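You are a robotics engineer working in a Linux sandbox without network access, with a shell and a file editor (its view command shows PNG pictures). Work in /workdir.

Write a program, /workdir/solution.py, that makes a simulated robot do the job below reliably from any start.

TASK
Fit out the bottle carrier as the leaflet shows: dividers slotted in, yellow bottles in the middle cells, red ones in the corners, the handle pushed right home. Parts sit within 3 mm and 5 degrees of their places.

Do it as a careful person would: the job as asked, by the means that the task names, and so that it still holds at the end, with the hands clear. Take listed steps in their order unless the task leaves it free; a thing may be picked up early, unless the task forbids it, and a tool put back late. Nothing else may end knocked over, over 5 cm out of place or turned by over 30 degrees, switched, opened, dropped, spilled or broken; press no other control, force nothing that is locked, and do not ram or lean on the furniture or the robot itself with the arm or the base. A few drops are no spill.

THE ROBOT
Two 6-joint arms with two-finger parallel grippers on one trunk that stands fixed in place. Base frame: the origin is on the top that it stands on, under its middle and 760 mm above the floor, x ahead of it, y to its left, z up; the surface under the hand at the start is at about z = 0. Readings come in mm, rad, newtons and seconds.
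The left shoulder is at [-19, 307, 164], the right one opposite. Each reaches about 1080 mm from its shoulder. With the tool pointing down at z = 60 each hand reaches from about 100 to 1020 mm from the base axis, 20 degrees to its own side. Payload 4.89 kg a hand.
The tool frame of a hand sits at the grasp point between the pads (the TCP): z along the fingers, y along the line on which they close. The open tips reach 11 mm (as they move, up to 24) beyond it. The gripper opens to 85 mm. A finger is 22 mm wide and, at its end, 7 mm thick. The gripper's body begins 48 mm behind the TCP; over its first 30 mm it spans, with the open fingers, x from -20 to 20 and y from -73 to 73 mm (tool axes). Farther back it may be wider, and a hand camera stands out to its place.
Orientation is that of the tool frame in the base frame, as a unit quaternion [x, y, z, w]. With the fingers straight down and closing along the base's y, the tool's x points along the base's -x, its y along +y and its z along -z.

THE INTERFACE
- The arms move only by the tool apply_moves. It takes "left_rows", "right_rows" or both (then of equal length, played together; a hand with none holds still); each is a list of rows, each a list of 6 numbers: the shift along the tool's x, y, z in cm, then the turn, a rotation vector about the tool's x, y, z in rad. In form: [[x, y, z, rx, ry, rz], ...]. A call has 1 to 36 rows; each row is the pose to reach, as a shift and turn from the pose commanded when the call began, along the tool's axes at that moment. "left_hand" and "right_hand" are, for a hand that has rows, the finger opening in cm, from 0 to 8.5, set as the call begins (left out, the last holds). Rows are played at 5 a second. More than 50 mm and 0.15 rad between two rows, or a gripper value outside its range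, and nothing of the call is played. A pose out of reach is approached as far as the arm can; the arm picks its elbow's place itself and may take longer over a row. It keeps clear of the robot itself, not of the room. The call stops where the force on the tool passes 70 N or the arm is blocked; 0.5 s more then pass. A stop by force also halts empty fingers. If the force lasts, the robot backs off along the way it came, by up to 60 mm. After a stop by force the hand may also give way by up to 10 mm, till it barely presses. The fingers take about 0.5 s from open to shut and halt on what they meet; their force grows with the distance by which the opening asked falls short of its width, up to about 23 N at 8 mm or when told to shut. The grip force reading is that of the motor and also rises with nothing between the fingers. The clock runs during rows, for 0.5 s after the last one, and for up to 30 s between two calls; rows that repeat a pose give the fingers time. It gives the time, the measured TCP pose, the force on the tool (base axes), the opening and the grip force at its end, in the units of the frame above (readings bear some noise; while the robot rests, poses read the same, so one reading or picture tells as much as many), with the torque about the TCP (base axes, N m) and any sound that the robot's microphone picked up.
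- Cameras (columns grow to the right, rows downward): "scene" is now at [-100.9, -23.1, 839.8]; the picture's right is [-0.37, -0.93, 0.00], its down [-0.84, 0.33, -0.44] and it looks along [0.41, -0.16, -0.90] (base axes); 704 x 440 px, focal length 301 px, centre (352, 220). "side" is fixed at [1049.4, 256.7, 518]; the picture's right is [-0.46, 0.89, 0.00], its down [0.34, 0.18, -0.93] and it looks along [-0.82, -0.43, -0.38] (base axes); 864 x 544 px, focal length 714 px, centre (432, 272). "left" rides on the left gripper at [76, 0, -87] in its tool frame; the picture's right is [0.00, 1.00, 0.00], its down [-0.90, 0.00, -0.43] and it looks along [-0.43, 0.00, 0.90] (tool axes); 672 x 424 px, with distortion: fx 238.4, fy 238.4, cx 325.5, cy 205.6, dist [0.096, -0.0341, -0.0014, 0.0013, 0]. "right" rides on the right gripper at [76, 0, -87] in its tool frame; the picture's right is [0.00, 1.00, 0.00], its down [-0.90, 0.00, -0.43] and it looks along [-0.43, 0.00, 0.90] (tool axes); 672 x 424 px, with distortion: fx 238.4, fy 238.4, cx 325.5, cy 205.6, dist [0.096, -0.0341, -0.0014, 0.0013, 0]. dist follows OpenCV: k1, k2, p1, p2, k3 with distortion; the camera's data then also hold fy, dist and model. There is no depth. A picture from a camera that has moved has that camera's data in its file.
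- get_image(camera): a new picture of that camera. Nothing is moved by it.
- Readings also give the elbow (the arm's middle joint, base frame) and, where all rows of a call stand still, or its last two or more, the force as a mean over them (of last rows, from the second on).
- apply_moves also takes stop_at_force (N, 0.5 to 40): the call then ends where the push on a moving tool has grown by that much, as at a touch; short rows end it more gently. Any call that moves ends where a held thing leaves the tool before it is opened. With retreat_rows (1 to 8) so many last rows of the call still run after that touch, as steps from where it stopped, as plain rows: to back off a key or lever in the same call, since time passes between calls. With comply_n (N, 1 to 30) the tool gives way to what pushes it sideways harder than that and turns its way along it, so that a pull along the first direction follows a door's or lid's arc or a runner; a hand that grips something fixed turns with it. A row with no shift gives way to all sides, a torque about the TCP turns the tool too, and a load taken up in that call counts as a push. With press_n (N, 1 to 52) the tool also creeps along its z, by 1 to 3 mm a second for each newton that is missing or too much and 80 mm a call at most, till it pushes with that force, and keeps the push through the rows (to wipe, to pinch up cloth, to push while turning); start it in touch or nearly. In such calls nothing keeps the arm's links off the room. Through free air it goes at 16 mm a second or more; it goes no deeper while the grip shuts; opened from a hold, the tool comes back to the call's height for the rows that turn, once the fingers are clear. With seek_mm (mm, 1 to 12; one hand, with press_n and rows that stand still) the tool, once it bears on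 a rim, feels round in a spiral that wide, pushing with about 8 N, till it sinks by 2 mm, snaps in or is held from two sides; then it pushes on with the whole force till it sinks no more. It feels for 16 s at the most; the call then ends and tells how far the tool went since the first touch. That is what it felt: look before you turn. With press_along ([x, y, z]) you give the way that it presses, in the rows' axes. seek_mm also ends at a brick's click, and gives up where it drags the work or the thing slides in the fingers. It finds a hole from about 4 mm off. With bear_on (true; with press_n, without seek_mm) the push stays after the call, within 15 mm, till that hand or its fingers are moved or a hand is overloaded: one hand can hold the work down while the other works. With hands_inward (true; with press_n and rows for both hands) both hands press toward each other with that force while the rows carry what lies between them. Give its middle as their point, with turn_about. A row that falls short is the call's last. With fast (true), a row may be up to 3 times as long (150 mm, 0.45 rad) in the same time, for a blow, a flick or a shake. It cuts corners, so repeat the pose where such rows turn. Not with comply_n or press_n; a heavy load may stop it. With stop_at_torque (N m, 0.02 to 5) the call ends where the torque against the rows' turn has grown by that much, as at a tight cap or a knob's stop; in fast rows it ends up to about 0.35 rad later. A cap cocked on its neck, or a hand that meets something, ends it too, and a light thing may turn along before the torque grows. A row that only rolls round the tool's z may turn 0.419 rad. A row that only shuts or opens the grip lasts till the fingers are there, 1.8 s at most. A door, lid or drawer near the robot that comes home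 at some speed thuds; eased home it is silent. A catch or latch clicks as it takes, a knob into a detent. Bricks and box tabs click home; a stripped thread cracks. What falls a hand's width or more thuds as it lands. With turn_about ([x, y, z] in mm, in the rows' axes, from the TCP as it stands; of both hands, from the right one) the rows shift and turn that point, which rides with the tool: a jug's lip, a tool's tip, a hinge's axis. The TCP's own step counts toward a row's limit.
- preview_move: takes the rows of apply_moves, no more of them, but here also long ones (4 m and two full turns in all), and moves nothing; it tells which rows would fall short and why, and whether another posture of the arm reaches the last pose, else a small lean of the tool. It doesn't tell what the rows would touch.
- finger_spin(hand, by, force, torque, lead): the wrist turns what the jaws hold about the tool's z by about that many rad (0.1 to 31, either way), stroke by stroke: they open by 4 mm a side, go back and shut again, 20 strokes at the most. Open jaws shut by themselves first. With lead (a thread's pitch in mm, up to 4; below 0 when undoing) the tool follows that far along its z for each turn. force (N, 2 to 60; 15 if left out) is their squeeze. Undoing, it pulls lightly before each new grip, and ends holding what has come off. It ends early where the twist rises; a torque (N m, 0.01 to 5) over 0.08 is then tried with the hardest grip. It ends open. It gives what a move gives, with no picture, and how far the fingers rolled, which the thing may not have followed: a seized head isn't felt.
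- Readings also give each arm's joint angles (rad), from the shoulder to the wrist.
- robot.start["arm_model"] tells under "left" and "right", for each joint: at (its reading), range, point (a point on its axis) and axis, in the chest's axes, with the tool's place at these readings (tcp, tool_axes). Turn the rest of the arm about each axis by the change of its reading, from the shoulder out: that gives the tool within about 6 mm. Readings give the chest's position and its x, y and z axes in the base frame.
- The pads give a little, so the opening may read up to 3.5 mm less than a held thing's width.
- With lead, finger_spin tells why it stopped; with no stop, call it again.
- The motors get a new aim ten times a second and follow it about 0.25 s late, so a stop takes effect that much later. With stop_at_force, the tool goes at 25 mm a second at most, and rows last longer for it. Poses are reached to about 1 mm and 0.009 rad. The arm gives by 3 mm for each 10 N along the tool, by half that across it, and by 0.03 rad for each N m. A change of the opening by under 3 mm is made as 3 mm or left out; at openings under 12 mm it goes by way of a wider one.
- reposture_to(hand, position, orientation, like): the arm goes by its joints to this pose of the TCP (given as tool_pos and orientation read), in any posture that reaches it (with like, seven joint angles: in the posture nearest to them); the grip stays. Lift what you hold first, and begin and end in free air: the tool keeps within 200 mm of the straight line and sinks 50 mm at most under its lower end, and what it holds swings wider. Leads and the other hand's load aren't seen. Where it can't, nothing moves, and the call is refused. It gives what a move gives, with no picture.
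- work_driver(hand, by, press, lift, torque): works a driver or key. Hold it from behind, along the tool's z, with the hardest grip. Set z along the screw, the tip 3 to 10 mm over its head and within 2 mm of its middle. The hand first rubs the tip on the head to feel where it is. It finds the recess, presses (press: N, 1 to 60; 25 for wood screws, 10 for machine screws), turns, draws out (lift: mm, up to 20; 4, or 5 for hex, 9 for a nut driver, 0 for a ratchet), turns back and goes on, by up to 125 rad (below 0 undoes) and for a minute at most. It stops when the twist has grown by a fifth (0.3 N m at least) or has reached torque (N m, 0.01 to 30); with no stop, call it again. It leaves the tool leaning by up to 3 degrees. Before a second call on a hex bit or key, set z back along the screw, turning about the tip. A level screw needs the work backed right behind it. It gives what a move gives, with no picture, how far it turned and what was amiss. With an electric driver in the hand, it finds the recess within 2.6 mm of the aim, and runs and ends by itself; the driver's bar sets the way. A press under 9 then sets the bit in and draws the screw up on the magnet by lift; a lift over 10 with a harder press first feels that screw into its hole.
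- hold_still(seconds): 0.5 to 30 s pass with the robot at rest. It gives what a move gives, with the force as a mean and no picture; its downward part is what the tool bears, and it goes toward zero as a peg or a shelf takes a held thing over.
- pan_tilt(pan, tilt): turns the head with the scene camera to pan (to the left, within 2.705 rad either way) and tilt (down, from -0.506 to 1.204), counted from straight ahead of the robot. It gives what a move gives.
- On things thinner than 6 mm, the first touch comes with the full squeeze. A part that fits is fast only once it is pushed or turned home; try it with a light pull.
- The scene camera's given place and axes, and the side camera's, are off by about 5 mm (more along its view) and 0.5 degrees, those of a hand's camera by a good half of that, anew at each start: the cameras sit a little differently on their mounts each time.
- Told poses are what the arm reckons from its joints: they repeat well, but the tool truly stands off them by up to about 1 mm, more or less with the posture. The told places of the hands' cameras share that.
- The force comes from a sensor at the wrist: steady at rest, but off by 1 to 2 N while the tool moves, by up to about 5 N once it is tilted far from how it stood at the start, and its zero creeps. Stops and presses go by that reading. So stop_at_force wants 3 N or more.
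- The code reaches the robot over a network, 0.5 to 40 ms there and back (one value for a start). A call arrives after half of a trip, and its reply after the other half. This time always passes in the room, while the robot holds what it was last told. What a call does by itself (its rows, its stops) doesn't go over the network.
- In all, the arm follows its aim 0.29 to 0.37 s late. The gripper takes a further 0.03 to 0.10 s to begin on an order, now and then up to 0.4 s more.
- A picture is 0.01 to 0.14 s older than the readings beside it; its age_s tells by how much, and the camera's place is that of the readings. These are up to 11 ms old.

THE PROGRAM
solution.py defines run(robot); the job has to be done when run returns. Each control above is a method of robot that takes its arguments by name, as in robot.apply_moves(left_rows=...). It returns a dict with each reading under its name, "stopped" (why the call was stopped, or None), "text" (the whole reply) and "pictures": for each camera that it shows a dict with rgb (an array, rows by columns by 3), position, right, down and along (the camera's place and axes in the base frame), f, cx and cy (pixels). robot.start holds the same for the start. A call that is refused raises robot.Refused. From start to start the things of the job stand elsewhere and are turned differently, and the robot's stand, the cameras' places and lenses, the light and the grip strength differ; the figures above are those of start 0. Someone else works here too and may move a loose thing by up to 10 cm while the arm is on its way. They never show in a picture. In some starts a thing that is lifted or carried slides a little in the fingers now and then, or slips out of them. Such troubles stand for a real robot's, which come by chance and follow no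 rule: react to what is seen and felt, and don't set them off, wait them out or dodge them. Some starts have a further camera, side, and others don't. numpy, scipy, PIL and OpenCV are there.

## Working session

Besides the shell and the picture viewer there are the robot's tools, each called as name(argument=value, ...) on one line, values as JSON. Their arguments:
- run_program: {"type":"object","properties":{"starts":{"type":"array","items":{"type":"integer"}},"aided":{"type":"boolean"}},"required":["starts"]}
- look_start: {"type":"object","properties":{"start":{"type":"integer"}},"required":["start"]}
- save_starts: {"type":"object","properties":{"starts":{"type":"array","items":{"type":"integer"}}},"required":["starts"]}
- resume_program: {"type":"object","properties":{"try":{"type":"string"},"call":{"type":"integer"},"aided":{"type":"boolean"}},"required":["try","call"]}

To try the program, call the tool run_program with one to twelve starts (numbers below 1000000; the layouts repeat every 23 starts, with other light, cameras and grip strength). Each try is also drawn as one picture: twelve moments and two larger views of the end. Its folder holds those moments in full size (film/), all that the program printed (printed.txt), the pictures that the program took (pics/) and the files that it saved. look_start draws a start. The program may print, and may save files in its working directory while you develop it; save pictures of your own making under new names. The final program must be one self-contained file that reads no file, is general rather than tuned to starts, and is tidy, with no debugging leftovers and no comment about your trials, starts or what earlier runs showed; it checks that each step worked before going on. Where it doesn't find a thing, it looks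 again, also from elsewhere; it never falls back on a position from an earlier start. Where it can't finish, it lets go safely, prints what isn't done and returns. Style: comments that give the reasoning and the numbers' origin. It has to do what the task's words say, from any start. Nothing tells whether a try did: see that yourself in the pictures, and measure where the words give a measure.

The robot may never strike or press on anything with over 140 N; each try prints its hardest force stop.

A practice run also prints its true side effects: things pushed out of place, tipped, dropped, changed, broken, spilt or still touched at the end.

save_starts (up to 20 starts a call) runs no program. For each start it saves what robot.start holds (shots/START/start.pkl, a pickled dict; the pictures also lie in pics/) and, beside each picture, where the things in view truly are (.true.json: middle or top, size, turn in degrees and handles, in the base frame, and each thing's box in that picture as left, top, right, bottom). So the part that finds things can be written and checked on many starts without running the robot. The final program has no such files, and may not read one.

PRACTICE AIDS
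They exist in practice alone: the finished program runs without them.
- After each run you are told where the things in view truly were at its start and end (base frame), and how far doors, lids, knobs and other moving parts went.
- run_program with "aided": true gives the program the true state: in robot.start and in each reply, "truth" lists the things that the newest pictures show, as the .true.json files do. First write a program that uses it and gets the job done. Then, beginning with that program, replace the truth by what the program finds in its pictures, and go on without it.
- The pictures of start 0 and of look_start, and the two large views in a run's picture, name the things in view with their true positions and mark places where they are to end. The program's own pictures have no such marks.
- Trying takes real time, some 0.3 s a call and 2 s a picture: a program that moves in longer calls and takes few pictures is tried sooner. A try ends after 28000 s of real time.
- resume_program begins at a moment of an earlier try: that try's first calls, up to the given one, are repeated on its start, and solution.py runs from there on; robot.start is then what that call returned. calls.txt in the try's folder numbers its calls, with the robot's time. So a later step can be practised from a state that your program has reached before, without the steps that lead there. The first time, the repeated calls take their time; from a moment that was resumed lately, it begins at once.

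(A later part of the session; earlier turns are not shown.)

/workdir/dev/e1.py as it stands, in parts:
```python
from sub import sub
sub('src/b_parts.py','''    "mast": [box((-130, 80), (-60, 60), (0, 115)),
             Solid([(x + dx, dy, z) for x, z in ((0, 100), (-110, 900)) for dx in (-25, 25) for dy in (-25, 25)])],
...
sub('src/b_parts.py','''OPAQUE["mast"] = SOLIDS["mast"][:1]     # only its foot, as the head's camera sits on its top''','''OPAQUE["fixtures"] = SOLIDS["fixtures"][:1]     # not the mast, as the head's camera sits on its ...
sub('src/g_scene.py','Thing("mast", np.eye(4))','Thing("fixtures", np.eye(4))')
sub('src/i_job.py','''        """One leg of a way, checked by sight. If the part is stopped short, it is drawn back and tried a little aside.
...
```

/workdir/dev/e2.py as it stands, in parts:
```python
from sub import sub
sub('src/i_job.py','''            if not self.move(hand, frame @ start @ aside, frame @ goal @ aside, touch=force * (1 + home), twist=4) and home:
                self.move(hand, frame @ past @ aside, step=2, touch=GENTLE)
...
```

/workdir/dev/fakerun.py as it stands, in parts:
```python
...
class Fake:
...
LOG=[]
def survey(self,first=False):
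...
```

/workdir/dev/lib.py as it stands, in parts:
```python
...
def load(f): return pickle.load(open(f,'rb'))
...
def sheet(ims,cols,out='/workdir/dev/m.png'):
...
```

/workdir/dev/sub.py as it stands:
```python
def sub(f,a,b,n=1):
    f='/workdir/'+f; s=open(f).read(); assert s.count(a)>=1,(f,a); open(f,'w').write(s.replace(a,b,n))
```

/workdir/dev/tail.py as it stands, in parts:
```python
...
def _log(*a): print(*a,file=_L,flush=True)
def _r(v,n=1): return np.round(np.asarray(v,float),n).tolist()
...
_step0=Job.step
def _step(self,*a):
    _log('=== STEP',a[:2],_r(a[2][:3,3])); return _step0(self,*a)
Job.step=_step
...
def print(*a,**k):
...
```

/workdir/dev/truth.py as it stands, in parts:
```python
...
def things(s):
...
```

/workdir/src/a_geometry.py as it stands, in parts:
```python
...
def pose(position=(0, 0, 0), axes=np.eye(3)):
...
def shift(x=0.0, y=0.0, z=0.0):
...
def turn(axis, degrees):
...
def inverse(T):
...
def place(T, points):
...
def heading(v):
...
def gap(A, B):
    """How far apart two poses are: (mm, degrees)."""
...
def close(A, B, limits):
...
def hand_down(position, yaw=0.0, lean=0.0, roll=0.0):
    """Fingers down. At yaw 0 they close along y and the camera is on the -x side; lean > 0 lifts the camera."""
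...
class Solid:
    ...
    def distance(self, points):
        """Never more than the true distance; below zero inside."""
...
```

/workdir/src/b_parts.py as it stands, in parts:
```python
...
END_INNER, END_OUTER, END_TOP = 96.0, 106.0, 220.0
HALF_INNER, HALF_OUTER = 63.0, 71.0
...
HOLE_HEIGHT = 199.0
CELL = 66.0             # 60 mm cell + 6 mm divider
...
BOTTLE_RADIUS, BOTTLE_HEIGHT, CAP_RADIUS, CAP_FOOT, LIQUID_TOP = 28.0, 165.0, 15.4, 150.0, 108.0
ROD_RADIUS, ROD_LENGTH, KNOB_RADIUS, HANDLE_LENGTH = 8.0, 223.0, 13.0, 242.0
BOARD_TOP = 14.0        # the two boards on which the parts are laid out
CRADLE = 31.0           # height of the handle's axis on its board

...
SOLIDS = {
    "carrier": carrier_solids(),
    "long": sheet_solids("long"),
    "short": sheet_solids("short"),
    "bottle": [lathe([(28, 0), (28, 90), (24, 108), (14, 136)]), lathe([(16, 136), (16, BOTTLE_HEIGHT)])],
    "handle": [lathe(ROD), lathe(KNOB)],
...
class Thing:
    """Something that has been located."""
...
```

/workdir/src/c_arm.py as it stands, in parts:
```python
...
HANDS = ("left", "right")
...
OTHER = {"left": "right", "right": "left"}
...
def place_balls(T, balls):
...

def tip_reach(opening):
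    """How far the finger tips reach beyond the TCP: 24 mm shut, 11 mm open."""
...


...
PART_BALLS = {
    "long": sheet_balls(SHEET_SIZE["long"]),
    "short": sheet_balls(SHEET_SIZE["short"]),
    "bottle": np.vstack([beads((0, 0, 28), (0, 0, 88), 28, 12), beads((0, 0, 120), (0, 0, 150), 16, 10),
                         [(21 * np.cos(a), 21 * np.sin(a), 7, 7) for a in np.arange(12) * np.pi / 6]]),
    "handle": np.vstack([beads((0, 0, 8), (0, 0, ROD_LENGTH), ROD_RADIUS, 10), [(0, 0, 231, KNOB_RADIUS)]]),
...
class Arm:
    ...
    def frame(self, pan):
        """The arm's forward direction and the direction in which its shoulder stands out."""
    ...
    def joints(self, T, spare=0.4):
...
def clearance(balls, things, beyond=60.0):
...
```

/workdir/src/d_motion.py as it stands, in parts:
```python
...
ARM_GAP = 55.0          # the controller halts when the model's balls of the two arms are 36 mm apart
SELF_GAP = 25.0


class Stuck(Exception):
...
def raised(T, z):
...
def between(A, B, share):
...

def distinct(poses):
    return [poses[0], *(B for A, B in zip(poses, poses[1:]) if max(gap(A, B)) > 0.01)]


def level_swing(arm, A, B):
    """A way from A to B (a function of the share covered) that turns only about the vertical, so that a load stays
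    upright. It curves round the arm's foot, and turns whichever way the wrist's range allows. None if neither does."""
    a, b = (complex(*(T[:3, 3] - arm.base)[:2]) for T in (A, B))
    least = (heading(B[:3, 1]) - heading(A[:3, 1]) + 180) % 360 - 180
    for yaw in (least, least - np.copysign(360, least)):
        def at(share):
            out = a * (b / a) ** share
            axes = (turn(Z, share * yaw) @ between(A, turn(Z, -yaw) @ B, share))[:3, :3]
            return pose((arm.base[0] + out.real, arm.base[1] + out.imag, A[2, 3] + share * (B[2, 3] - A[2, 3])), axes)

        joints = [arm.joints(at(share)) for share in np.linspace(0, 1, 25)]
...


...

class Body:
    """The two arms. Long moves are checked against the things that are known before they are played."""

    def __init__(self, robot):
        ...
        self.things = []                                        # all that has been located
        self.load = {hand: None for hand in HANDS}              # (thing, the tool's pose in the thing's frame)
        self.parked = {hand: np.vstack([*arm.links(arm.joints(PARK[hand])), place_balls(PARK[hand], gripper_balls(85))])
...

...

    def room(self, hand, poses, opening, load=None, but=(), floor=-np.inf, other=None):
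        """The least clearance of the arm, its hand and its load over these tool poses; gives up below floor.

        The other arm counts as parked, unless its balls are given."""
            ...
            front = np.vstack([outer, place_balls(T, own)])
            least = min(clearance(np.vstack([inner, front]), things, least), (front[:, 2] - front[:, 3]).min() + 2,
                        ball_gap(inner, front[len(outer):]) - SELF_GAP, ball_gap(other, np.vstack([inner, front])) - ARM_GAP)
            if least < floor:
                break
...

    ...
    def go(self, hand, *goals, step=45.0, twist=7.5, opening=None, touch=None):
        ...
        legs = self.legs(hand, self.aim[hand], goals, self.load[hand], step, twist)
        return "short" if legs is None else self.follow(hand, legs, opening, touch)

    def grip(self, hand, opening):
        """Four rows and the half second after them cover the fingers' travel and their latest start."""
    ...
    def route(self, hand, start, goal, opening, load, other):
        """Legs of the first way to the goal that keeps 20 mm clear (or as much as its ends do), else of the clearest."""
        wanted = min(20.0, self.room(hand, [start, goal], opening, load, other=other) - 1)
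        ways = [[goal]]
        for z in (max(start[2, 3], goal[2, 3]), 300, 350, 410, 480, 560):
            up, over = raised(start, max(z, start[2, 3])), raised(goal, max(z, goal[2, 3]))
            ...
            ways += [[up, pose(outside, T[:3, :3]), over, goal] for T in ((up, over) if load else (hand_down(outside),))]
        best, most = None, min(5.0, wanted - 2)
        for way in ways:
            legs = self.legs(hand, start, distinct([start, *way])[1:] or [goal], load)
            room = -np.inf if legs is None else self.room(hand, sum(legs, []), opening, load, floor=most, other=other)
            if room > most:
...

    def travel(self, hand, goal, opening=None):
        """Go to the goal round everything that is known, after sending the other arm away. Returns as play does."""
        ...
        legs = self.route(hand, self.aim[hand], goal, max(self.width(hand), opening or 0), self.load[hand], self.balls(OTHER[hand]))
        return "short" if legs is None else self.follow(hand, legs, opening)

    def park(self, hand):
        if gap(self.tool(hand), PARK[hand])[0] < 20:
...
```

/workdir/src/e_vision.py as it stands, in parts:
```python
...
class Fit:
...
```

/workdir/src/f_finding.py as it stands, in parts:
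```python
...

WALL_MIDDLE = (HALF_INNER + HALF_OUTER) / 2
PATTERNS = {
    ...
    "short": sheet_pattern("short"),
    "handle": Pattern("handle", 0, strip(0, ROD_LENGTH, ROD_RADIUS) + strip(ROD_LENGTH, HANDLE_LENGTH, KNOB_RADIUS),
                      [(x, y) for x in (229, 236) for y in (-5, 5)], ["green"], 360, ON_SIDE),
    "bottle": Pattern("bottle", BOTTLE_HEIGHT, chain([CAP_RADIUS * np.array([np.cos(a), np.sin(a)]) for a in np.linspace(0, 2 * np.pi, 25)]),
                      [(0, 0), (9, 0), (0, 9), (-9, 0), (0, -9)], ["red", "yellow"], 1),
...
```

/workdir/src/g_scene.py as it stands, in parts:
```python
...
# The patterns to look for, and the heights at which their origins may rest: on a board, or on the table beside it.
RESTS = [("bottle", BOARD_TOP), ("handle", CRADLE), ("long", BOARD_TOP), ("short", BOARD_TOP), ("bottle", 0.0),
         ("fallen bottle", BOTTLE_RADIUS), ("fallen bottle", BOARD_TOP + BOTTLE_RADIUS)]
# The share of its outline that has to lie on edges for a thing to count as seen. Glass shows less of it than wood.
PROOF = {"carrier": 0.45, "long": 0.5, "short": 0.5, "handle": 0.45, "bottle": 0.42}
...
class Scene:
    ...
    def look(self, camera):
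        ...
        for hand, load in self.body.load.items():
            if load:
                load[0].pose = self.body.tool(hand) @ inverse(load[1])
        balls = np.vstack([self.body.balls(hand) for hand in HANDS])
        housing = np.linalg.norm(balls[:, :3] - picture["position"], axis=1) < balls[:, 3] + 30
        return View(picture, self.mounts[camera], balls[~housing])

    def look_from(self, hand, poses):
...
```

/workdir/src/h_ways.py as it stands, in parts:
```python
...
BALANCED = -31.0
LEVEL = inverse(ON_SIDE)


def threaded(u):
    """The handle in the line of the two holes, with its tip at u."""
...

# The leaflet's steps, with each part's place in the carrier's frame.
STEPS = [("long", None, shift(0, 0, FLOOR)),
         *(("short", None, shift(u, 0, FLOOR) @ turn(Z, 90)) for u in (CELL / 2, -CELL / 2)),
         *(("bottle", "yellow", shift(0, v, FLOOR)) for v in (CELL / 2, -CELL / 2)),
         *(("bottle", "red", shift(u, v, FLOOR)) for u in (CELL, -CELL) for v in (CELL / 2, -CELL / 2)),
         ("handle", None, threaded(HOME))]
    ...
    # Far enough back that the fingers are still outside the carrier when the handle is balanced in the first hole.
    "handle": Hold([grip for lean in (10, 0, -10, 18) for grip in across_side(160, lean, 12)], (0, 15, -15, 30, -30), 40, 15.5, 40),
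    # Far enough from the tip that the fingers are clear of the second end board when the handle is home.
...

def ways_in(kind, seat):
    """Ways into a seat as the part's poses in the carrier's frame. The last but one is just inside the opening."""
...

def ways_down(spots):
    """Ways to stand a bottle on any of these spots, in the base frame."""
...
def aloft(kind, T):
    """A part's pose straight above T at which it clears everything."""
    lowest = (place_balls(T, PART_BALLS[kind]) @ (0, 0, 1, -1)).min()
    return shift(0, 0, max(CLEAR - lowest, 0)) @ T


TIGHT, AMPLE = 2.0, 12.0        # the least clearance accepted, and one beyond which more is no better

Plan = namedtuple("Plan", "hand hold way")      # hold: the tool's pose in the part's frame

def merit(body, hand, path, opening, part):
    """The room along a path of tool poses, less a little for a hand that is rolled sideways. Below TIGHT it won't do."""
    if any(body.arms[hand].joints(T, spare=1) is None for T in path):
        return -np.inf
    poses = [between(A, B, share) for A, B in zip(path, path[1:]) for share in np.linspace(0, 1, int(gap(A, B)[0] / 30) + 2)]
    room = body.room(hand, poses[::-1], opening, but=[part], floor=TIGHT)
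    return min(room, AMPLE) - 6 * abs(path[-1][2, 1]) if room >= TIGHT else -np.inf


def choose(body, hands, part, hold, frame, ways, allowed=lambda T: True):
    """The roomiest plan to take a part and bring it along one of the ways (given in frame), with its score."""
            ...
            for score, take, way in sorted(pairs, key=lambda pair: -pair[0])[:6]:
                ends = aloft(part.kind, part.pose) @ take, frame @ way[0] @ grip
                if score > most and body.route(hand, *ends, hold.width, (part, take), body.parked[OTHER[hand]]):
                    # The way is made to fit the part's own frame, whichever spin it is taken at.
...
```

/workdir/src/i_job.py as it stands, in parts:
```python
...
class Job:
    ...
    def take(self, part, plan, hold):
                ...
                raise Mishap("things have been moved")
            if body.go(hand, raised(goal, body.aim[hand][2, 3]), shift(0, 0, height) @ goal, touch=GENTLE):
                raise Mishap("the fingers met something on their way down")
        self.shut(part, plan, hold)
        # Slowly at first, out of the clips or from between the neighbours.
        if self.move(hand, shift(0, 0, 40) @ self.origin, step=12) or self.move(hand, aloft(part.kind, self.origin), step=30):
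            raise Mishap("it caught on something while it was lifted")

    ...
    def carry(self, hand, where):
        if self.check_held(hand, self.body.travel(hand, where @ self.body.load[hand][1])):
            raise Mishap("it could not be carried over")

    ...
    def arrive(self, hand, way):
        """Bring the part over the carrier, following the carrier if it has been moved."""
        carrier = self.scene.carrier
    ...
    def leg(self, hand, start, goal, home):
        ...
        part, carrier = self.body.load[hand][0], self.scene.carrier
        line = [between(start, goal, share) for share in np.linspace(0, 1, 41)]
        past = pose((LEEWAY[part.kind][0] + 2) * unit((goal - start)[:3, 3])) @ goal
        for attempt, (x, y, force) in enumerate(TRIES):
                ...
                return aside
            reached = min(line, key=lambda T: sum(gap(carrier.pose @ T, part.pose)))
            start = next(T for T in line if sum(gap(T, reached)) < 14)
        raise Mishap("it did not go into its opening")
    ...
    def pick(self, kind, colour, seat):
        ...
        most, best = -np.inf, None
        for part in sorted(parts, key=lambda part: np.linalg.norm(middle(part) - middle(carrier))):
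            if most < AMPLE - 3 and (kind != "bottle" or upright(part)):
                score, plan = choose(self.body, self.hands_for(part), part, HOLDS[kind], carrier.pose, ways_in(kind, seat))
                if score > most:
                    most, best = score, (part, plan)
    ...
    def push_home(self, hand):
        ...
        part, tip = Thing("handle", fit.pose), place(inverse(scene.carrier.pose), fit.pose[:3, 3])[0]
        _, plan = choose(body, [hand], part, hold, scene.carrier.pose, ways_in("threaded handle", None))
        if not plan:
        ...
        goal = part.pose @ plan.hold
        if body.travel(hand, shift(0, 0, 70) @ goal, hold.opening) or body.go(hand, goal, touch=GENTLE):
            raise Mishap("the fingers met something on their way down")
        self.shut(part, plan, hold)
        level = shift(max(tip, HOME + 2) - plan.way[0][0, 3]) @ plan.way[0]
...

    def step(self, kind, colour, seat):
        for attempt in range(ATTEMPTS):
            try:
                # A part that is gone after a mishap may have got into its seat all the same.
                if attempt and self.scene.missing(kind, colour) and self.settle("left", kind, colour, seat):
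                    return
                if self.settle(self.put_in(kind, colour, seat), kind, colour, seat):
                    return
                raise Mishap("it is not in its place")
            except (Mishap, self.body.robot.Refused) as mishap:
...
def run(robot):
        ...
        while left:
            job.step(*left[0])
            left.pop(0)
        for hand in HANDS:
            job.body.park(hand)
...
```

```bash
cd /workdir/dev; cp -r ../src ../src_v1; cat > e3.py <<'EOF'
from sub import sub
# --- motion
sub('src/d_motion.py','''    """A way from A to B (a function of the share covered) that turns only about the vertical, so that a load stays
    upright. It curves round the arm's foot, and turns whichever way the wrist's range allows. None if neither does."""
    a, b = (complex(*(T[:3, 3] - arm.base)[:2]) for T in (A, B))
''','''    """A straight way from A to B (a function of the share covered) that turns about the vertical, so that a load stays
    upright. It turns whichever way the wrist's range allows. None if neither does."""
''')
sub('src/d_motion.py','''            out = a * (b / a) ** share
            axes = (turn(Z, share * yaw) @ between(A, turn(Z, -yaw) @ B, share))[:3, :3]
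            return pose((arm.base[0] + out.real, arm.base[1] + out.imag, A[2, 3] + share * (B[2, 3] - A[2, 3])), axes)
''','''            axes = (turn(Z, share * yaw) @ between(A, turn(Z, -yaw) @ B, share))[:3, :3]
            return pose(A[:3, 3] + share * (B - A)[:3, 3], axes)
''')
sub('src/d_motion.py','''class Body:
''','''def empty_ways(start, goal):
    """Ways for an empty hand, the lowest first. Near its own foot an arm has little room, so some bend outwards."""
    ways = [[start, goal]]
    for z in (max(start[2, 3], goal[2, 3]), *HEIGHTS):
        up, over = raised(start, max(z, start[2, 3])), raised(goal, max(z, goal[2, 3]))
        outside = hand_down((420, (start[1, 3] + goal[1, 3]) / 2, max(up[2, 3], over[2, 3])))
        ways += [[start, up, over, goal], [start, up, outside, over, goal]]
    return ways


def loaded_ways(start, goal, balls, things):
    """Ways for a hand with a part (its balls in the tool's frame): low, and over the free table before the carrier
    rather than over other things, so that a part that slips does no harm and can be taken again."""

    def exposure(way):
        """The way's length, with each mm counted up to 21 times where the part is over a thing or within 20 mm of it."""
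        total = 0
        for A, B in zip(way, way[1:]):
            shadows = np.linspace(place(A, balls[:, :3]), place(B, balls[:, :3]), 16) * (1, 1, 0) + 30 * Z
            distances = [solid.distance(place(inverse(thing.pose), shadows)) for thing in things for solid in SOLIDS[thing.kind]]
            room = (np.min(distances, axis=0) - balls[:, 3]).min(1)
            total += np.linalg.norm((B - A)[:2, 3]) * np.mean(1 + np.clip(20 - room, 0, 20))
        return total

    # Beyond x = 430 the hand would come near the leaflet and the tableware, which have not been measured.
    lanes = [[start, pose((x, start[1, 3] + aside, 0), start[:3, :3]), pose((x, goal[1, 3], 0), goal[:3, :3]), goal]
             for x in (min(goal[0, 3], 430), 400, 430) for aside in range(-120, 121, 30)]
    lanes = sorted([[start, goal], *lanes], key=exposure)[:3] + [[start, goal]]
    return [[start, *(raised(T, z) for T in lane), goal]
            for lane in lanes for z in sorted((start[2, 3], goal[2, 3], *HEIGHTS)) if z >= start[2, 3]]


class Body:
''')
sub('src/d_motion.py','''SELF_GAP = 25.0
''','''SELF_GAP = 25.0
HEIGHTS = (300, 350, 410, 480, 560)     # of the tool, for ways over things
''')
s=open('/workdir/src/d_motion.py').read()
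a=s.index('        ways = [[goal]]\n'); b=s.index('        best, most = None, min(5.0')
s=s[:a]+'''        if load:
            balls = place_balls(inverse(load[1]), PART_BALLS[load[0].kind][::4])
            ways = loaded_ways(start, goal, balls, [thing for thing in self.things if thing is not load[0]])
        else:
            ways = empty_ways(start, goal)
'''+s[b:]
open('/workdir/src/d_motion.py','w').write(s)
sub('src/d_motion.py','distinct([start, *way])[1:] or [goal], load)','distinct(way)[1:] or [goal], load, 30 if load else 45)')
sub('src/d_motion.py','''    def travel(self, hand, goal, opening=None):''','''    def travel(self, hand, goal, opening=None, touch=None):''')
sub('src/d_motion.py','''self.follow(hand, legs, opening)

    def park''','''self.follow(hand, legs, opening, touch)

    def park''')
sub('src/d_motion.py','''    def room(self, hand, poses, opening, load=None, but=(), floor=-np.inf, other=None):
        """The least clearance of the arm, its hand and its load over these tool poses; gives up below floor.
''','''    def room(self, hand, poses, opening, load=None, but=(), ground=0.0, need=-np.inf, other=None):
        """The least clearance of the arm, its hand and its load over these tool poses; gives up below need.
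''')
sub('src/d_motion.py','(front[:, 2] - front[:, 3]).min() + 2,','lowest(front) - ground + 1,')
sub('src/d_motion.py','if least < floor:','if least < need:')
sub('src/d_motion.py','floor=most','need=most')
sub('src/d_motion.py','''        self.load = {hand''','''        self.shunned = []                                       # tool poses short of which the fingers met something
        self.load = {hand''')
sub('src/c_arm.py','''def tip_reach(''','''def lowest(balls):
    return (balls[:, 2] - balls[:, 3]).min()


def tip_reach(''')
# --- ways
sub('src/h_ways.py','for u in (CELL, -CELL) for v in (CELL / 2, -CELL / 2))','for u in (CELL, -CELL) for v in (-CELL / 2, CELL / 2))')
sub('src/h_ways.py','for v in (CELL / 2, -CELL / 2)),\n         *(("bottle", "red"','for v in (-CELL / 2, CELL / 2)),\n         *(("bottle", "red"')
sub('src/h_ways.py',"# The leaflet's steps, with each part's place in the carrier's frame.","# The leaflet's steps, with each part's place in the carrier's frame. Parts come in from its +y side, so far cells go first.")
sub('src/h_ways.py','''Hold([grip for lean in (10, 0, -10, 18) for grip in across_side(160, lean, 12)], (0, 15, -15, 30, -30), 40, 15.5, 40),''',
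'''Hold([grip for back in (12, 16) for lean in (10, 0, -10, 18) for grip in across_side(160, lean, back)],
                   (0, 15, -15, 30, -30), 40, 15.5, 40),''')
s=open('/workdir/src/h_ways.py').read()
a=s.index('def ways_in('); b=s.index('def ways_down(')
s=s[:a]+'''def ways_in(kind, seat, height=0):
    """Ways into a seat, as the part's poses in the carrier's frame. The last but one is just inside the opening.

    They begin 20 mm beside the carrier, on the side away from the robot, and at least at this height."""
    if kind == "handle":
        # First alongside the carrier, since from before the hole the hand's camera sees neither hole nor carrier.
        before, beside = threaded(END_OUTER + 15), shift(0, HALF_OUTER + 50)
        approach = [raised(T, max(height, HOLE_HEIGHT)) for T in (beside @ threaded(-60), beside @ before, before)]
        ways = [distinct([*approach, before, threaded(END_INNER - 10), threaded(BALANCED)])]
    elif kind == "threaded handle":
        ways = [[*map(threaded, (-END_INNER + 15, -END_INNER - 10, HOME))]]
    else:
        # The long divider has only 0.5 mm to spare at each end, so it passes between the tall ends turned a little.
        # A corner bottle keeps 4 mm further from them till it is over its cell.
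        asides = {"long": [turn(Z, 20), turn(Z, -20)], "short": [np.eye(4), turn(Z, 12), turn(Z, -12)],
                  "bottle": [shift(-4 * np.sign(seat[0, 3]))]}[kind]
        low, inside = (113, 65) if kind == "bottle" else (93, 70)   # low is 13 mm over the short dividers, or 11 over the walls
        ways = []
        for aside in asides:
            above = raised(seat @ aside, max(height, low))
            beside = shift(0, HALF_OUTER + 20 - (place_balls(above, PART_BALLS[kind]) @ (0, 1, 0, -1)).min())
            ways.append(distinct([beside @ above, above, raised(above, low), raised(seat, low), raised(seat, inside), seat]))
    return [[T @ turn(Z, spin) for T in way] for way in ways for spin in HOLDS[kind].spins]


def open_ways(kind, seat, frame, others):
    """The ways into a seat that the part itself has room to begin: low ones, or else those over what stands before it."""
    for height in (0, CLEAR):
        ways = [way for way in ways_in(kind, seat, height)
                if clearance(np.vstack([place_balls(frame @ T, PART_BALLS[kind]) for T in line(*way[:2], 9)]), others) > TIGHT]
        if ways:
            break
    return ways


'''+s[b:]
open('/workdir/src/h_ways.py','w').write(s)
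sub('src/d_motion.py','''def distinct(''','''def line(A, B, count):
    return [between(A, B, share) for share in np.linspace(0, 1, count)]


def distinct(''')
sub('src/h_ways.py','''    lowest = (place_balls(T, PART_BALLS[kind]) @ (0, 0, 1, -1)).min()
    return shift(0, 0, max(CLEAR - lowest, 0)) @ T


TIGHT, AMPLE = 2.0, 12.0        # the least clearance accepted, and one beyond which more is no better

''','''    return shift(0, 0, max(CLEAR - lowest(place_balls(T, PART_BALLS[kind])), 0)) @ T


''')
sub('src/h_ways.py','''LEVEL = inverse(ON_SIDE)
''','''LEVEL = inverse(ON_SIDE)
LIFT = shift(0, 0, 40)          # clears the 10 mm clips even if the part slides 20 mm down in the fingers
TIGHT, AMPLE = 2.0, 12.0        # the least clearance accepted, and one beyond which more is no better
''')
sub('src/h_ways.py','''    if any(body.arms[hand].joints(T, spare=1) is None for T in path):
        return -np.inf
    poses = [between(A, B, share) for A, B in zip(path, path[1:]) for share in np.linspace(0, 1, int(gap(A, B)[0] / 30) + 2)]
    room = body.room(hand, poses[::-1], opening, but=[part], floor=TIGHT)
''','''    if any(body.arms[hand].joints(T, spare=1) is None for T in path) or any(close(path[-1], T, (12, 8)) for T in body.shunned):
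        return -np.inf
    poses = [T for A, B in zip(path, path[1:]) for T in line(A, B, int(gap(A, B)[0] / 30) + 2)]
    ground = np.clip(lowest(place_balls(part.pose, PART_BALLS[part.kind])), 0, BOARD_TOP)    # the table or a board
    room = body.room(hand, poses[::-1], opening, but=[part], ground=ground, need=TIGHT)
''')
sub('src/h_ways.py','''def choose(body, hands, part, hold, frame, ways, allowed=lambda T: True):''','''def choose(body, hands, part, hold, frame, ways, allowed=lambda T: True, carried=True):''')
sub('src/h_ways.py','''                ends = aloft(part.kind, part.pose) @ take, frame @ way[0] @ grip
                if score > most and body.route(hand, *ends, hold.width, (part, take), body.parked[OTHER[hand]]):''','''                ends = LIFT @ part.pose @ take, frame @ way[0] @ grip
                if score > most and (not carried or body.route(hand, *ends, hold.width, (part, take), body.parked[OTHER[hand]])):''')
# --- job
sub('src/i_job.py','''shift(0, 0, height) @ goal, touch=GENTLE):
                raise Mishap("the fingers met something on their way down")
        self.shut(part, plan, hold)
        # Slowly at first, out of the clips or from between the neighbours.
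        if self.move(hand, shift(0, 0, 40) @ self.origin, step=12) or self.move(hand, aloft(part.kind, self.origin), step=30):
''','''shift(0, 0, height) @ goal, touch=GENTLE):
                body.shunned.append(goal)
                raise Mishap("the fingers met something on their way down")
        self.shut(part, plan, hold)
        if self.move(hand, LIFT @ self.origin, step=12):
''')
sub('src/i_job.py','''        if self.check_held(hand, self.body.travel(hand, where @ self.body.load[hand][1])):
''','''        """A bottle that is dropped stays upright up to 360 mm/s, a divider only up to 50, and the handle rolls on.
        So these two go at the 25 mm/s of a guarded move."""
        part, grip = self.body.load[hand]
        if self.check_held(hand, self.body.travel(hand, where @ grip, touch=None if part.kind == "bottle" else FIRM)):
''')
sub('src/i_job.py','"""Bring the part over the carrier, following the carrier if it has been moved."""','"""Bring the part to where its way begins, following the carrier if it has been moved."""')
sub('src/i_job.py','''        line = [between(start, goal, share) for share in np.linspace(0, 1, 41)]
''','''        stations = line(start, goal, 41)
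''')
sub('src/i_job.py','reached = min(line,','reached = min(stations,')
sub('src/i_job.py','for T in line if sum','for T in stations if sum')
sub('src/i_job.py','''        for part in sorted(parts, key=lambda part: np.linalg.norm(middle(part) - middle(carrier))):
            if most < AMPLE - 3 and (kind != "bottle" or upright(part)):
                score, plan = choose(self.body, self.hands_for(part), part, HOLDS[kind], carrier.pose, ways_in(kind, seat))
''','''        for part in sorted(parts, key=lambda part: -middle(part)[0]):     # the front row first, which frees the way for the rest
            if most < AMPLE - 6 and (kind != "bottle" or upright(part)):
                ways = open_ways(kind, seat, carrier.pose, [thing for thing in self.body.things if thing is not part])
                score, plan = choose(self.body, self.hands_for(part), part, HOLDS[kind], carrier.pose, ways)
''')
sub('src/i_job.py','ways_in("threaded handle", None))','ways_in("threaded handle", None), carried=False)')
sub('src/i_job.py','''body.go(hand, goal, touch=GENTLE):
            raise Mishap''','''body.go(hand, goal, touch=GENTLE):
            body.shunned.append(goal)
            raise Mishap''')
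sub('src/i_job.py','''    def step(self, kind, colour, seat):
        for attempt in range(ATTEMPTS):
            try:
                # A part that is gone after a mishap may have got into its seat all the same.
                if attempt and self.scene.missing(kind, colour) and self.settle("left", kind, colour, seat):
                    return
                if self.settle(self.put_in(kind, colour, seat), kind, colour, seat):
                    return
''','''    def step(self, steps):
        """Do the first of these steps. Returns the index of the one that got done."""
        kind, colour, seat = steps[0]
        for attempt in range(ATTEMPTS):
            try:
                # A part that is gone after a mishap may have dropped into its seat, or into another one for its sort.
                for index, step in enumerate(steps):
                    if attempt and step[:2] == (kind, colour) and self.scene.missing(kind, colour) and self.settle("left", *step):
                        return index
                if self.settle(self.put_in(kind, colour, seat), kind, colour, seat):
                    return 0
''')
sub('src/i_job.py','''            job.step(*left[0])
            left.pop(0)
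''','''            left.pop(job.step(left))
''')
sub('src/g_scene.py','''RESTS = [("bottle", BOARD_TOP), ("handle", CRADLE), ("long", BOARD_TOP), ("short", BOARD_TOP), ("bottle", 0.0),
         ("fallen bottle", BOTTLE_RADIUS), ("fallen bottle", BOARD_TOP + BOTTLE_RADIUS)]''','''RESTS = [("bottle", BOARD_TOP), ("handle", CRADLE), ("long", BOARD_TOP), ("short", BOARD_TOP),
         ("bottle", 0.0), ("long", 0.0), ("short", 0.0),
         *((name, base + radius) for name, radius in (("fallen bottle", BOTTLE_RADIUS), ("fallen handle", ROD_RADIUS)) for base in (0, BOARD_TOP))]''')
sub('src/f_finding.py','''    "handle": Pattern("handle", 0, strip(0, ROD_LENGTH, ROD_RADIUS) + strip(ROD_LENGTH, HANDLE_LENGTH, KNOB_RADIUS),
                      [(x, y) for x in (229, 236) for y in (-5, 5)], ["green"], 360, ON_SIDE),
''','''    "handle": handle_pattern(0),
    "fallen handle": handle_pattern(np.degrees((KNOB_RADIUS - ROD_RADIUS) / ROD_LENGTH)),
''')
sub('src/f_finding.py','''WALL_MIDDLE =''','''def handle_pattern(slope):
    """Its knob is higher than its tip by the slope, as it is on a flat top."""
    return Pattern("handle", 2 * slope, strip(0, ROD_LENGTH, ROD_RADIUS) + strip(ROD_LENGTH, HANDLE_LENGTH, KNOB_RADIUS),
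                   [(x, y) for x in (229, 236) for y in (-5, 5)], ["green"], 360, turn(Y, -slope) @ ON_SIDE)


WALL_MIDDLE =''')
sub('dev/tail.py',"""def _step(self,*a):
    _log('=== STEP',a[:2],_r(a[2][:3,3])); return _step0(self,*a)""","""def _step(self,steps):
    a=steps[0]; _log('=== STEP',a[:2],_r(a[2][:3,3])); return _step0(self,steps)""")
EOF
python e3.py; grep -n "line\b" ../src/*.py | grep -v "#\|outline" | head -20
```

```text
../src/d_motion.py:23:def line(A, B, count):
../src/e_vision.py:137:    lengthwise = strokes([[(x, s * SHEET / 2, z) for x, z in line] for line in along for s in (-1, 1)], 25 if abs(eye[1]) < 8 else 4)
../src/f_finding.py:57:    "carrier": Pattern("carrier", WALL_TOP, [line for s in (-1, 1) for line in strip(-END_OUTER, END_OUTER, 4, s * WALL_MIDDLE)],
../src/h_ways.py:14:    """The handle in the line of the two holes, with its tip at u."""
../src/h_ways.py:81:                if clearance(np.vstack([place_balls(frame @ T, PART_BALLS[kind]) for T in line(*way[:2], 9)]), others) > TIGHT]
../src/h_ways.py:109:    poses = [T for A, B in zip(path, path[1:]) for T in line(A, B, int(gap(A, B)[0] / 30) + 2)]
../src/i_job.py:122:        stations = line(start, goal, 41)
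```

```bash
cd /workdir/dev; sed -i 's/def line(A, B, count)/def straight(A, B, count)/' ../src/d_motion.py; sed -i 's/ in line(\*way/ in straight(*way/; s/ in line(A, B/ in straight(A, B/' ../src/h_ways.py; sed -i 's/stations = line(/stations = straight(/' ../src/i_job.py
cat > v3.py <<'EOF'
import fakerun
from fakerun import *
S=.62
def px(p): return np.rint(np.stack([(420-p[...,1])*S,(520-p[...,0])*S],-1)).astype(np.int32)
ims=[]
_f=Body.follow
def follow(self,hand,legs,*a,**k):
    if self.load[hand] and sys._getframe(1).f_code.co_name=='travel':
        part,G=self.load[hand]; P=np.array([middle(Thing(part.kind,T@inverse(G))) for T in [self.aim[hand]]+sum(legs,[])])
        Zs=[lowest(place_balls(T@inverse(G),PART_BALLS[part.kind])) for T in sum(legs,[])]
        c=(0,0,255) if part.colour=='red' else (0,170,200) if part.colour else (200,100,0)
        cv2.polylines(im,[px(P)],False,c,1,cv2.LINE_AA); cv2.putText(im,str(round(np.median(Zs))),tuple(px(P[0])),0,.4,(0,0,0),1)
        LOG.append(f'z{np.median(Zs):.0f}')
    return _f(self,hand,legs,*a,**k)
Body.follow=follow
_sv=Scene.survey
def sv(self,**k):
    _sv(self,**k)
    for t in self.things[1:]:
        for s in SOLIDS[t.kind]: cv2.polylines(im,[cv2.convexHull(px(place(t.pose,s.corners)))],True,(150,150,150),1)
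Scene.survey=sv
for n in map(int,sys.argv[2:]):
    im=np.full((int(450*S),int(1000*S),3),255,np.uint8); LOG.clear(); f=Fake(n); t=time.time(); o=io.StringIO()
    with contextlib.redirect_stdout(o): run(f)
    print(n,'t',round(f.t),'calls',f.calls,'cpu',round(time.time()-t),*LOG,o.getvalue().replace('\n',' | '),flush=True)
    cv2.putText(im,str(n),(5,20),0,.6,(0,0,0),2); ims.append(im)
sheet(ims,2,sys.argv[1])
EOF
(python v3.py m2.png 0 1 6 8 > /tmp/va.txt 2>&1 &); python v3.py m.png 15 21 3 20; sleep 15; cat /tmp/va.txt; python -c "
import cv2,numpy as np
cv2.imwrite('m.png',np.vstack([cv2.imread('m.png'),cv2.imread('m2.png')]))"
```

```text
15 t 602 calls 167 cpu 12 lL7/15 z93 sL5/25 sL6/25 z93 sL6/25 z93 bR11/10 z113 bR12/0 z229 bR12/0 z113 bR9/20 z113 bR12/0 z54 bR4/40 z17 bR12/0 z113 hL-1/10 z58 hL12/0 The carrier is fitted out. | 
21 t 582 calls 156 cpu 10 lL8/15 z54 sL5/25 sL6/25 z203 sL6/25 z54 bR9/20 z54 bR12/0 z247 bR12/0 z54 bR12/0 z54 bR8/20 z54 bR9/20 z247 hL-6/18 z272 hL12/0 The carrier is fitted out. | 
3 t 560 calls 155 cpu 8 lL8/15 z54 sL6/25 sL5/25 z93 sL6/25 z93 bR9/20 z54 bR12/0 z247 bR12/0 z54 bR12/0 z54 bR8/20 z54 bR9/20 z54 hL-6/18 z186 hL12/0 The carrier is fitted out. | 
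20 t 573 calls 157 cpu 8 lL8/15 z93 sL5/25 sL6/25 z93 sL6/25 z93 bR10/20 z54 bR12/0 z368 bR12/0 z54 bR12/0 z54 bR8/20 z54 bR9/20 z54 hL-6/18 z272 hL12/0 The carrier is fitted out. | 
0 t 563 calls 155 cpu 9 lL8/15 z54 sL5/25 sL6/25 z93 sL6/25 z93 bR10/20 z54 bR12/0 z247 bR12/0 z54 bR12/0 z113 bR9/20 z54 bR10/10 z54 hL-6/18 z186 hL12/0 The carrier is fitted out. | 
1 t 559 calls 155 cpu 8 lL7/15 z54 sL6/25 sL5/25 z93 sL6/25 z93 bR10/10 z54 bR12/0 z247 bR12/0 z54 bR12/0 z54 bR8/20 z54 bR10/10 z54 hL-3/15 z186 hL12/0 The carrier is fitted out. | 
6 t 617 calls 167 cpu 10 lL8/15 z93 sL5/25 sL6/25 z93 sL6/25 z93 bR10/20 z247 bR12/0 z54 bR12/0 z113 bR10/20 z54 bR10/10 z54 bR7/32 z232 bR12/0 z32 hL-6/18 z272 hL12/0 The carrier is fitted out. | 
8 t 561 calls 155 cpu 8 lL7/15 z93 sL5/25 sL6/25 z93 sL5/25 z93 bR12/0 z54 bR12/0 z243 bR12/0 z113 bR12/0 z54 bR12/0 z54 bR6/30 z54 hL-3/18 z272 hL12/0 The carrier is fitted out. | 
```

View /workdir/dev/m.png

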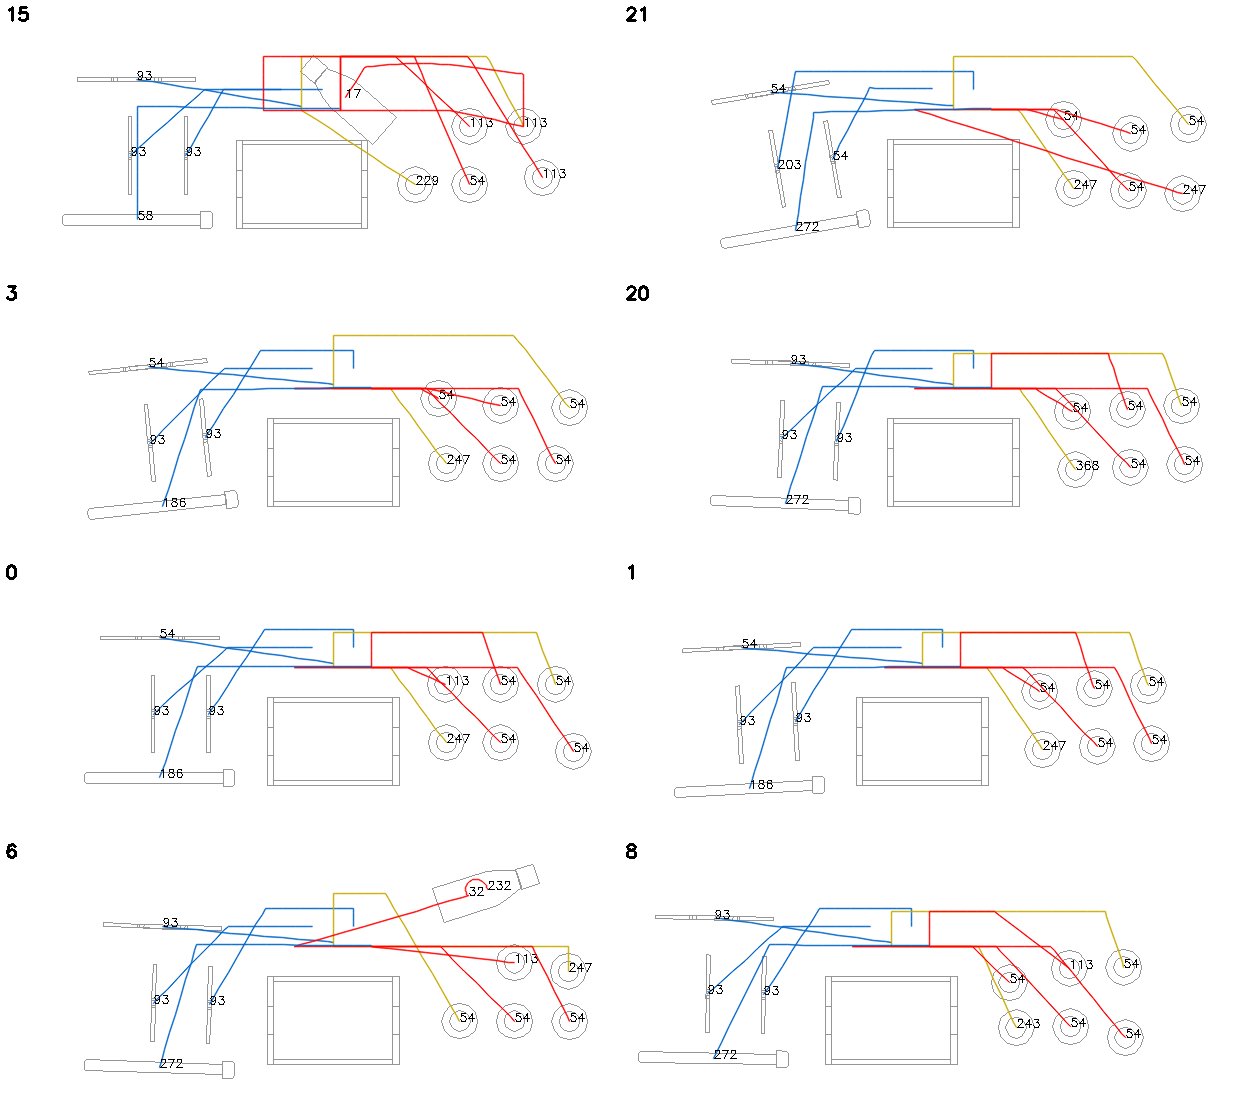

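```bash
cd /workdir/dev; cat > e4.py <<'EOF'
from sub import sub
sub('src/d_motion.py','''        """Legs of the first way to the goal that keeps 20 mm clear (or as much as its ends do), else of the clearest."""
        wanted = min(20.0, self.room(hand, [start, goal], opening, load, other=other) - 1)
''','''        """Legs of the first way to the goal that keeps 15 mm clear (or as much as its ends do), else of the clearest."""
        room = partial(self.room, hand, opening=opening, load=load, ground=CLIP_TOP, other=other)
        wanted = min(15.0, room([start, goal]) - 1)
''')
sub('src/d_motion.py','''            room = -np.inf if legs is None else self.room(hand, sum(legs, []), opening, load, need=most, other=other)
            if room > most:
                best, most = legs, room
                if room >= wanted:
                    break
''','''            least = -np.inf if legs is None else room(sum(legs, []), need=most)
            if least > most:
                best, most = legs, least
                if least >= wanted:
                    break
''')
sub('src/b_parts.py','''CRADLE = 31.0''','''CLIP_TOP = 24.0         # of the clips in which the dividers stand
CRADLE = 31.0''')
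EOF
python e4.py; cat > t_h.py <<'EOF'
from fakerun import *
for n in map(int,sys.argv[1:]):
    f=Fake(n); job=Job(f); job.scene.survey(first=True); b=job.body
    part=[t for t in b.things if t.kind=='handle'][0]
    for t in list(b.things):
        if t.kind in('long','short','bottle'): b.things.remove(t)
    hold=HOLDS['handle']; print(n,middle(part),heading(part.pose[:3,2]))
    for hand in HANDS:
      for rank,grip in enumerate(hold.grips):
        ms=[merit(b,hand,[over(part.pose@turn(Z,s)@grip),part.pose@turn(Z,s)@grip],40,part) for s in hold.spins]
        ps=[merit(b,hand,[job.scene.carrier.pose@T@grip for T in way],44,part) for way in ways_in('handle',None)]
        if max(ms)>-99: print('  ',hand,rank,np.array(ms).round(0),np.array(ps).round(0))
EOF
python t_h.py 21 0 8
```

```text
21 [149. 138.  31.] -80.0
   left 0 [  6. -inf -inf -inf -inf] [-inf -inf -inf -inf -inf]
   left 2 [  7. -inf -inf -inf -inf] [-inf -inf -inf -inf -inf]
   left 3 [  7. -inf -inf -inf -inf] [-inf -inf -inf -inf -inf]
   left 6 [  6. -inf -inf -inf -inf] [-inf -inf -inf -inf -inf]
   left 8 [ 10. -inf   3. -inf -inf] [-inf -inf -inf -inf -inf]
   left 10 [  9. -inf   4. -inf -inf] [-inf -inf -inf -inf -inf]
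   left 11 [  9. -inf   4. -inf -inf] [-inf -inf -inf -inf -inf]
   left 12 [-inf -inf   3. -inf -inf] [ 10. -inf   8. -inf -inf]
   left 13 [-inf -inf   3. -inf -inf] [ 10. -inf   8. -inf -inf]
   left 14 [  9. -inf   2. -inf -inf] [-inf -inf -inf -inf -inf]
   right 3 [  7. -inf -inf -inf -inf] [-inf -inf  10. -inf   9.]
   right 6 [  6. -inf -inf -inf -inf] [-inf -inf -inf -inf   2.]
   right 8 [-inf -inf   3. -inf -inf] [-inf -inf   1. -inf   9.]
   right 11 [ 11.   1.   4. -inf -inf] [-inf -inf  10. -inf   9.]
   right 13 [-inf -inf   3. -inf -inf] [ 10. -inf   8. -inf   7.]
   right 14 [  9. -inf   2. -inf -inf] [-inf -inf -inf -inf   5.]
0 [166. 163.  31.] -90.00000000000001
   left 0 [  6. -inf -inf -inf -inf] [-inf -inf -inf -inf -inf]
   left 1 [  6. -inf -inf -inf -inf] [-inf -inf -inf -inf -inf]
   left 2 [  4. -inf -inf -inf -inf] [-inf -inf -inf -inf -inf]
   left 3 [  4. -inf -inf -inf -inf] [-inf -inf -inf -inf -inf]
   left 6 [  6. -inf -inf -inf -inf] [-inf -inf -inf -inf -inf]
   left 8 [ 10. -inf   3. -inf -inf] [-inf -inf -inf -inf -inf]
   left 9 [ 10. -inf   3. -inf -inf] [-inf -inf -inf -inf -inf]
   left 10 [  4. -inf   4. -inf -inf] [-inf -inf -inf -inf -inf]
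   left 11 [  4. -inf   4. -inf -inf] [-inf -inf -inf -inf -inf]
   left 12 [-inf -inf   3. -inf -inf] [ 10. -inf   8. -inf -inf]
   left 13 [-inf -inf   3. -inf -inf] [ 10. -inf   8. -inf -inf]
   left 14 [  9.   2.   2. -inf -inf] [-inf -inf -inf -inf -inf]
   left 15 [-inf   2. -inf -inf -inf] [-inf -inf -inf -inf -inf]
   right 1 [  6. -inf -inf -inf -inf] [-inf -inf -inf -inf   8.]
   right 3 [  5. -inf -inf -inf -inf] [-inf -inf  10. -inf   9.]
   right 6 [  2. -inf -inf -inf -inf] [-inf -inf -inf -inf   2.]
   right 8 [-inf -inf   3. -inf -inf] [-inf -inf   1. -inf   9.]
   right 9 [ 10. -inf   3. -inf -inf] [-inf -inf   1. -inf   9.]
   right 10 [-inf -inf   4. -inf -inf] [-inf -inf  10. -inf   9.]
   right 11 [  5. -inf   4. -inf -inf] [-inf -inf  10. -inf   9.]
   right 13 [-inf -inf   3. -inf -inf] [ 10. -inf   8. -inf   7.]
   right 14 [  3. -inf -inf -inf -inf] [-inf -inf -inf -inf   5.]
   right 15 [-inf   2. -inf -inf -inf] [-inf -inf -inf -inf   5.]
8 [164. 270.  31.] -91.0
   left 8 [-inf -inf   3. -inf -inf] [ 12. -inf  10. -inf -inf]
   left 9 [-inf -inf   3. -inf -inf] [ 12. -inf  10. -inf -inf]
   left 10 [-inf -inf   4. -inf -inf] [ 12. -inf  10. -inf   9.]
   left 11 [-inf -inf   4. -inf -inf] [ 12. -inf  10. -inf   9.]
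   left 14 [-inf -inf   2. -inf -inf] [ 12. -inf -inf -inf -inf]
   left 15 [-inf -inf   2. -inf -inf] [ 12. -inf -inf -inf -inf]
```

```bash
cd /workdir/dev; cat > e5.py <<'EOF'
from sub import sub
sub('src/h_ways.py','''        before, beside = threaded(END_OUTER + 15), shift(0, HALF_OUTER + 50)
        approach = [raised(T, max(height, HOLE_HEIGHT)) for T in (beside @ threaded(-60), beside @ before, before)]
''','''        before = threaded(END_OUTER + 15)
        approach = [raised(T, max(height, HOLE_HEIGHT)) for T in (shift(0, 120) @ threaded(-60), shift(0, 50) @ before, before)]
''')
EOF
python e5.py; python t_h.py 21 0 8 1 | grep -v right
```

```text
21 [149. 138.  31.] -80.0
   left 0 [  6. -inf -inf -inf -inf] [-inf -inf -inf -inf -inf]
   left 2 [  7. -inf -inf -inf -inf] [  6. -inf -inf -inf -inf]
   left 3 [  7. -inf -inf -inf -inf] [  6. -inf -inf -inf -inf]
   left 6 [  6. -inf -inf -inf -inf] [-inf -inf -inf -inf -inf]
   left 8 [ 10. -inf   3. -inf -inf] [-inf -inf -inf -inf -inf]
   left 10 [  9. -inf   4. -inf -inf] [  6. -inf -inf -inf -inf]
   left 11 [  9. -inf   4. -inf -inf] [  6. -inf -inf -inf -inf]
   left 12 [-inf -inf   3. -inf -inf] [ 10. -inf   8. -inf   7.]
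   left 13 [-inf -inf   3. -inf -inf] [ 10. -inf   8. -inf   7.]
   left 14 [  9. -inf   2. -inf -inf] [-inf -inf -inf -inf -inf]
0 [166. 163.  31.] -90.00000000000001
   left 0 [  6. -inf -inf -inf -inf] [-inf -inf -inf -inf -inf]
   left 1 [  6. -inf -inf -inf -inf] [-inf -inf -inf -inf -inf]
   left 2 [  4. -inf -inf -inf -inf] [  6. -inf -inf -inf -inf]
   left 3 [  4. -inf -inf -inf -inf] [  6. -inf -inf -inf -inf]
   left 6 [  6. -inf -inf -inf -inf] [-inf -inf -inf -inf -inf]
   left 8 [ 10. -inf   3. -inf -inf] [-inf -inf -inf -inf -inf]
   left 9 [ 10. -inf   3. -inf -inf] [-inf -inf -inf -inf -inf]
   left 10 [  4. -inf   4. -inf -inf] [  6. -inf -inf -inf -inf]
   left 11 [  4. -inf   4. -inf -inf] [  6. -inf -inf -inf -inf]
   left 12 [-inf -inf   3. -inf -inf] [ 10. -inf   8. -inf   7.]
   left 13 [-inf -inf   3. -inf -inf] [ 10. -inf   8. -inf   7.]
   left 14 [  9.   2.   2. -inf -inf] [-inf -inf -inf -inf -inf]
   left 15 [-inf   2. -inf -inf -inf] [-inf -inf -inf -inf -inf]
8 [164. 270.  31.] -91.0
   left 8 [-inf -inf   3. -inf -inf] [ 12. -inf  10. -inf   9.]
   left 9 [-inf -inf   3. -inf -inf] [ 12. -inf  10. -inf   9.]
   left 10 [-inf -inf   4. -inf -inf] [ 12. -inf  10. -inf   9.]
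   left 11 [-inf -inf   4. -inf -inf] [ 12. -inf  10. -inf   9.]
   left 14 [-inf -inf   2. -inf -inf] [ 12. -inf  10. -inf -inf]
   left 15 [-inf -inf   2. -inf -inf] [ 12. -inf  10. -inf -inf]
1 [149. 212.  31.] -87.0
   left 6 [  6. -inf -inf -inf -inf] [-inf -inf -inf -inf -inf]
   left 8 [-inf -inf   3. -inf -inf] [  8. -inf -inf -inf -inf]
   left 9 [-inf -inf   3. -inf -inf] [  8. -inf -inf -inf -inf]
   left 10 [-inf -inf   4. -inf -inf] [ 12. -inf  10. -inf   9.]
   left 11 [-inf -inf   4. -inf -inf] [ 12. -inf  10. -inf   9.]
   left 12 [-inf -inf   3. -inf -inf] [ 10. -inf   8. -inf   7.]
   left 13 [-inf -inf   3. -inf -inf] [ 10. -inf   8. -inf   7.]
   left 14 [  9. -inf   2. -inf -inf] [-inf -inf -inf -inf -inf]
```

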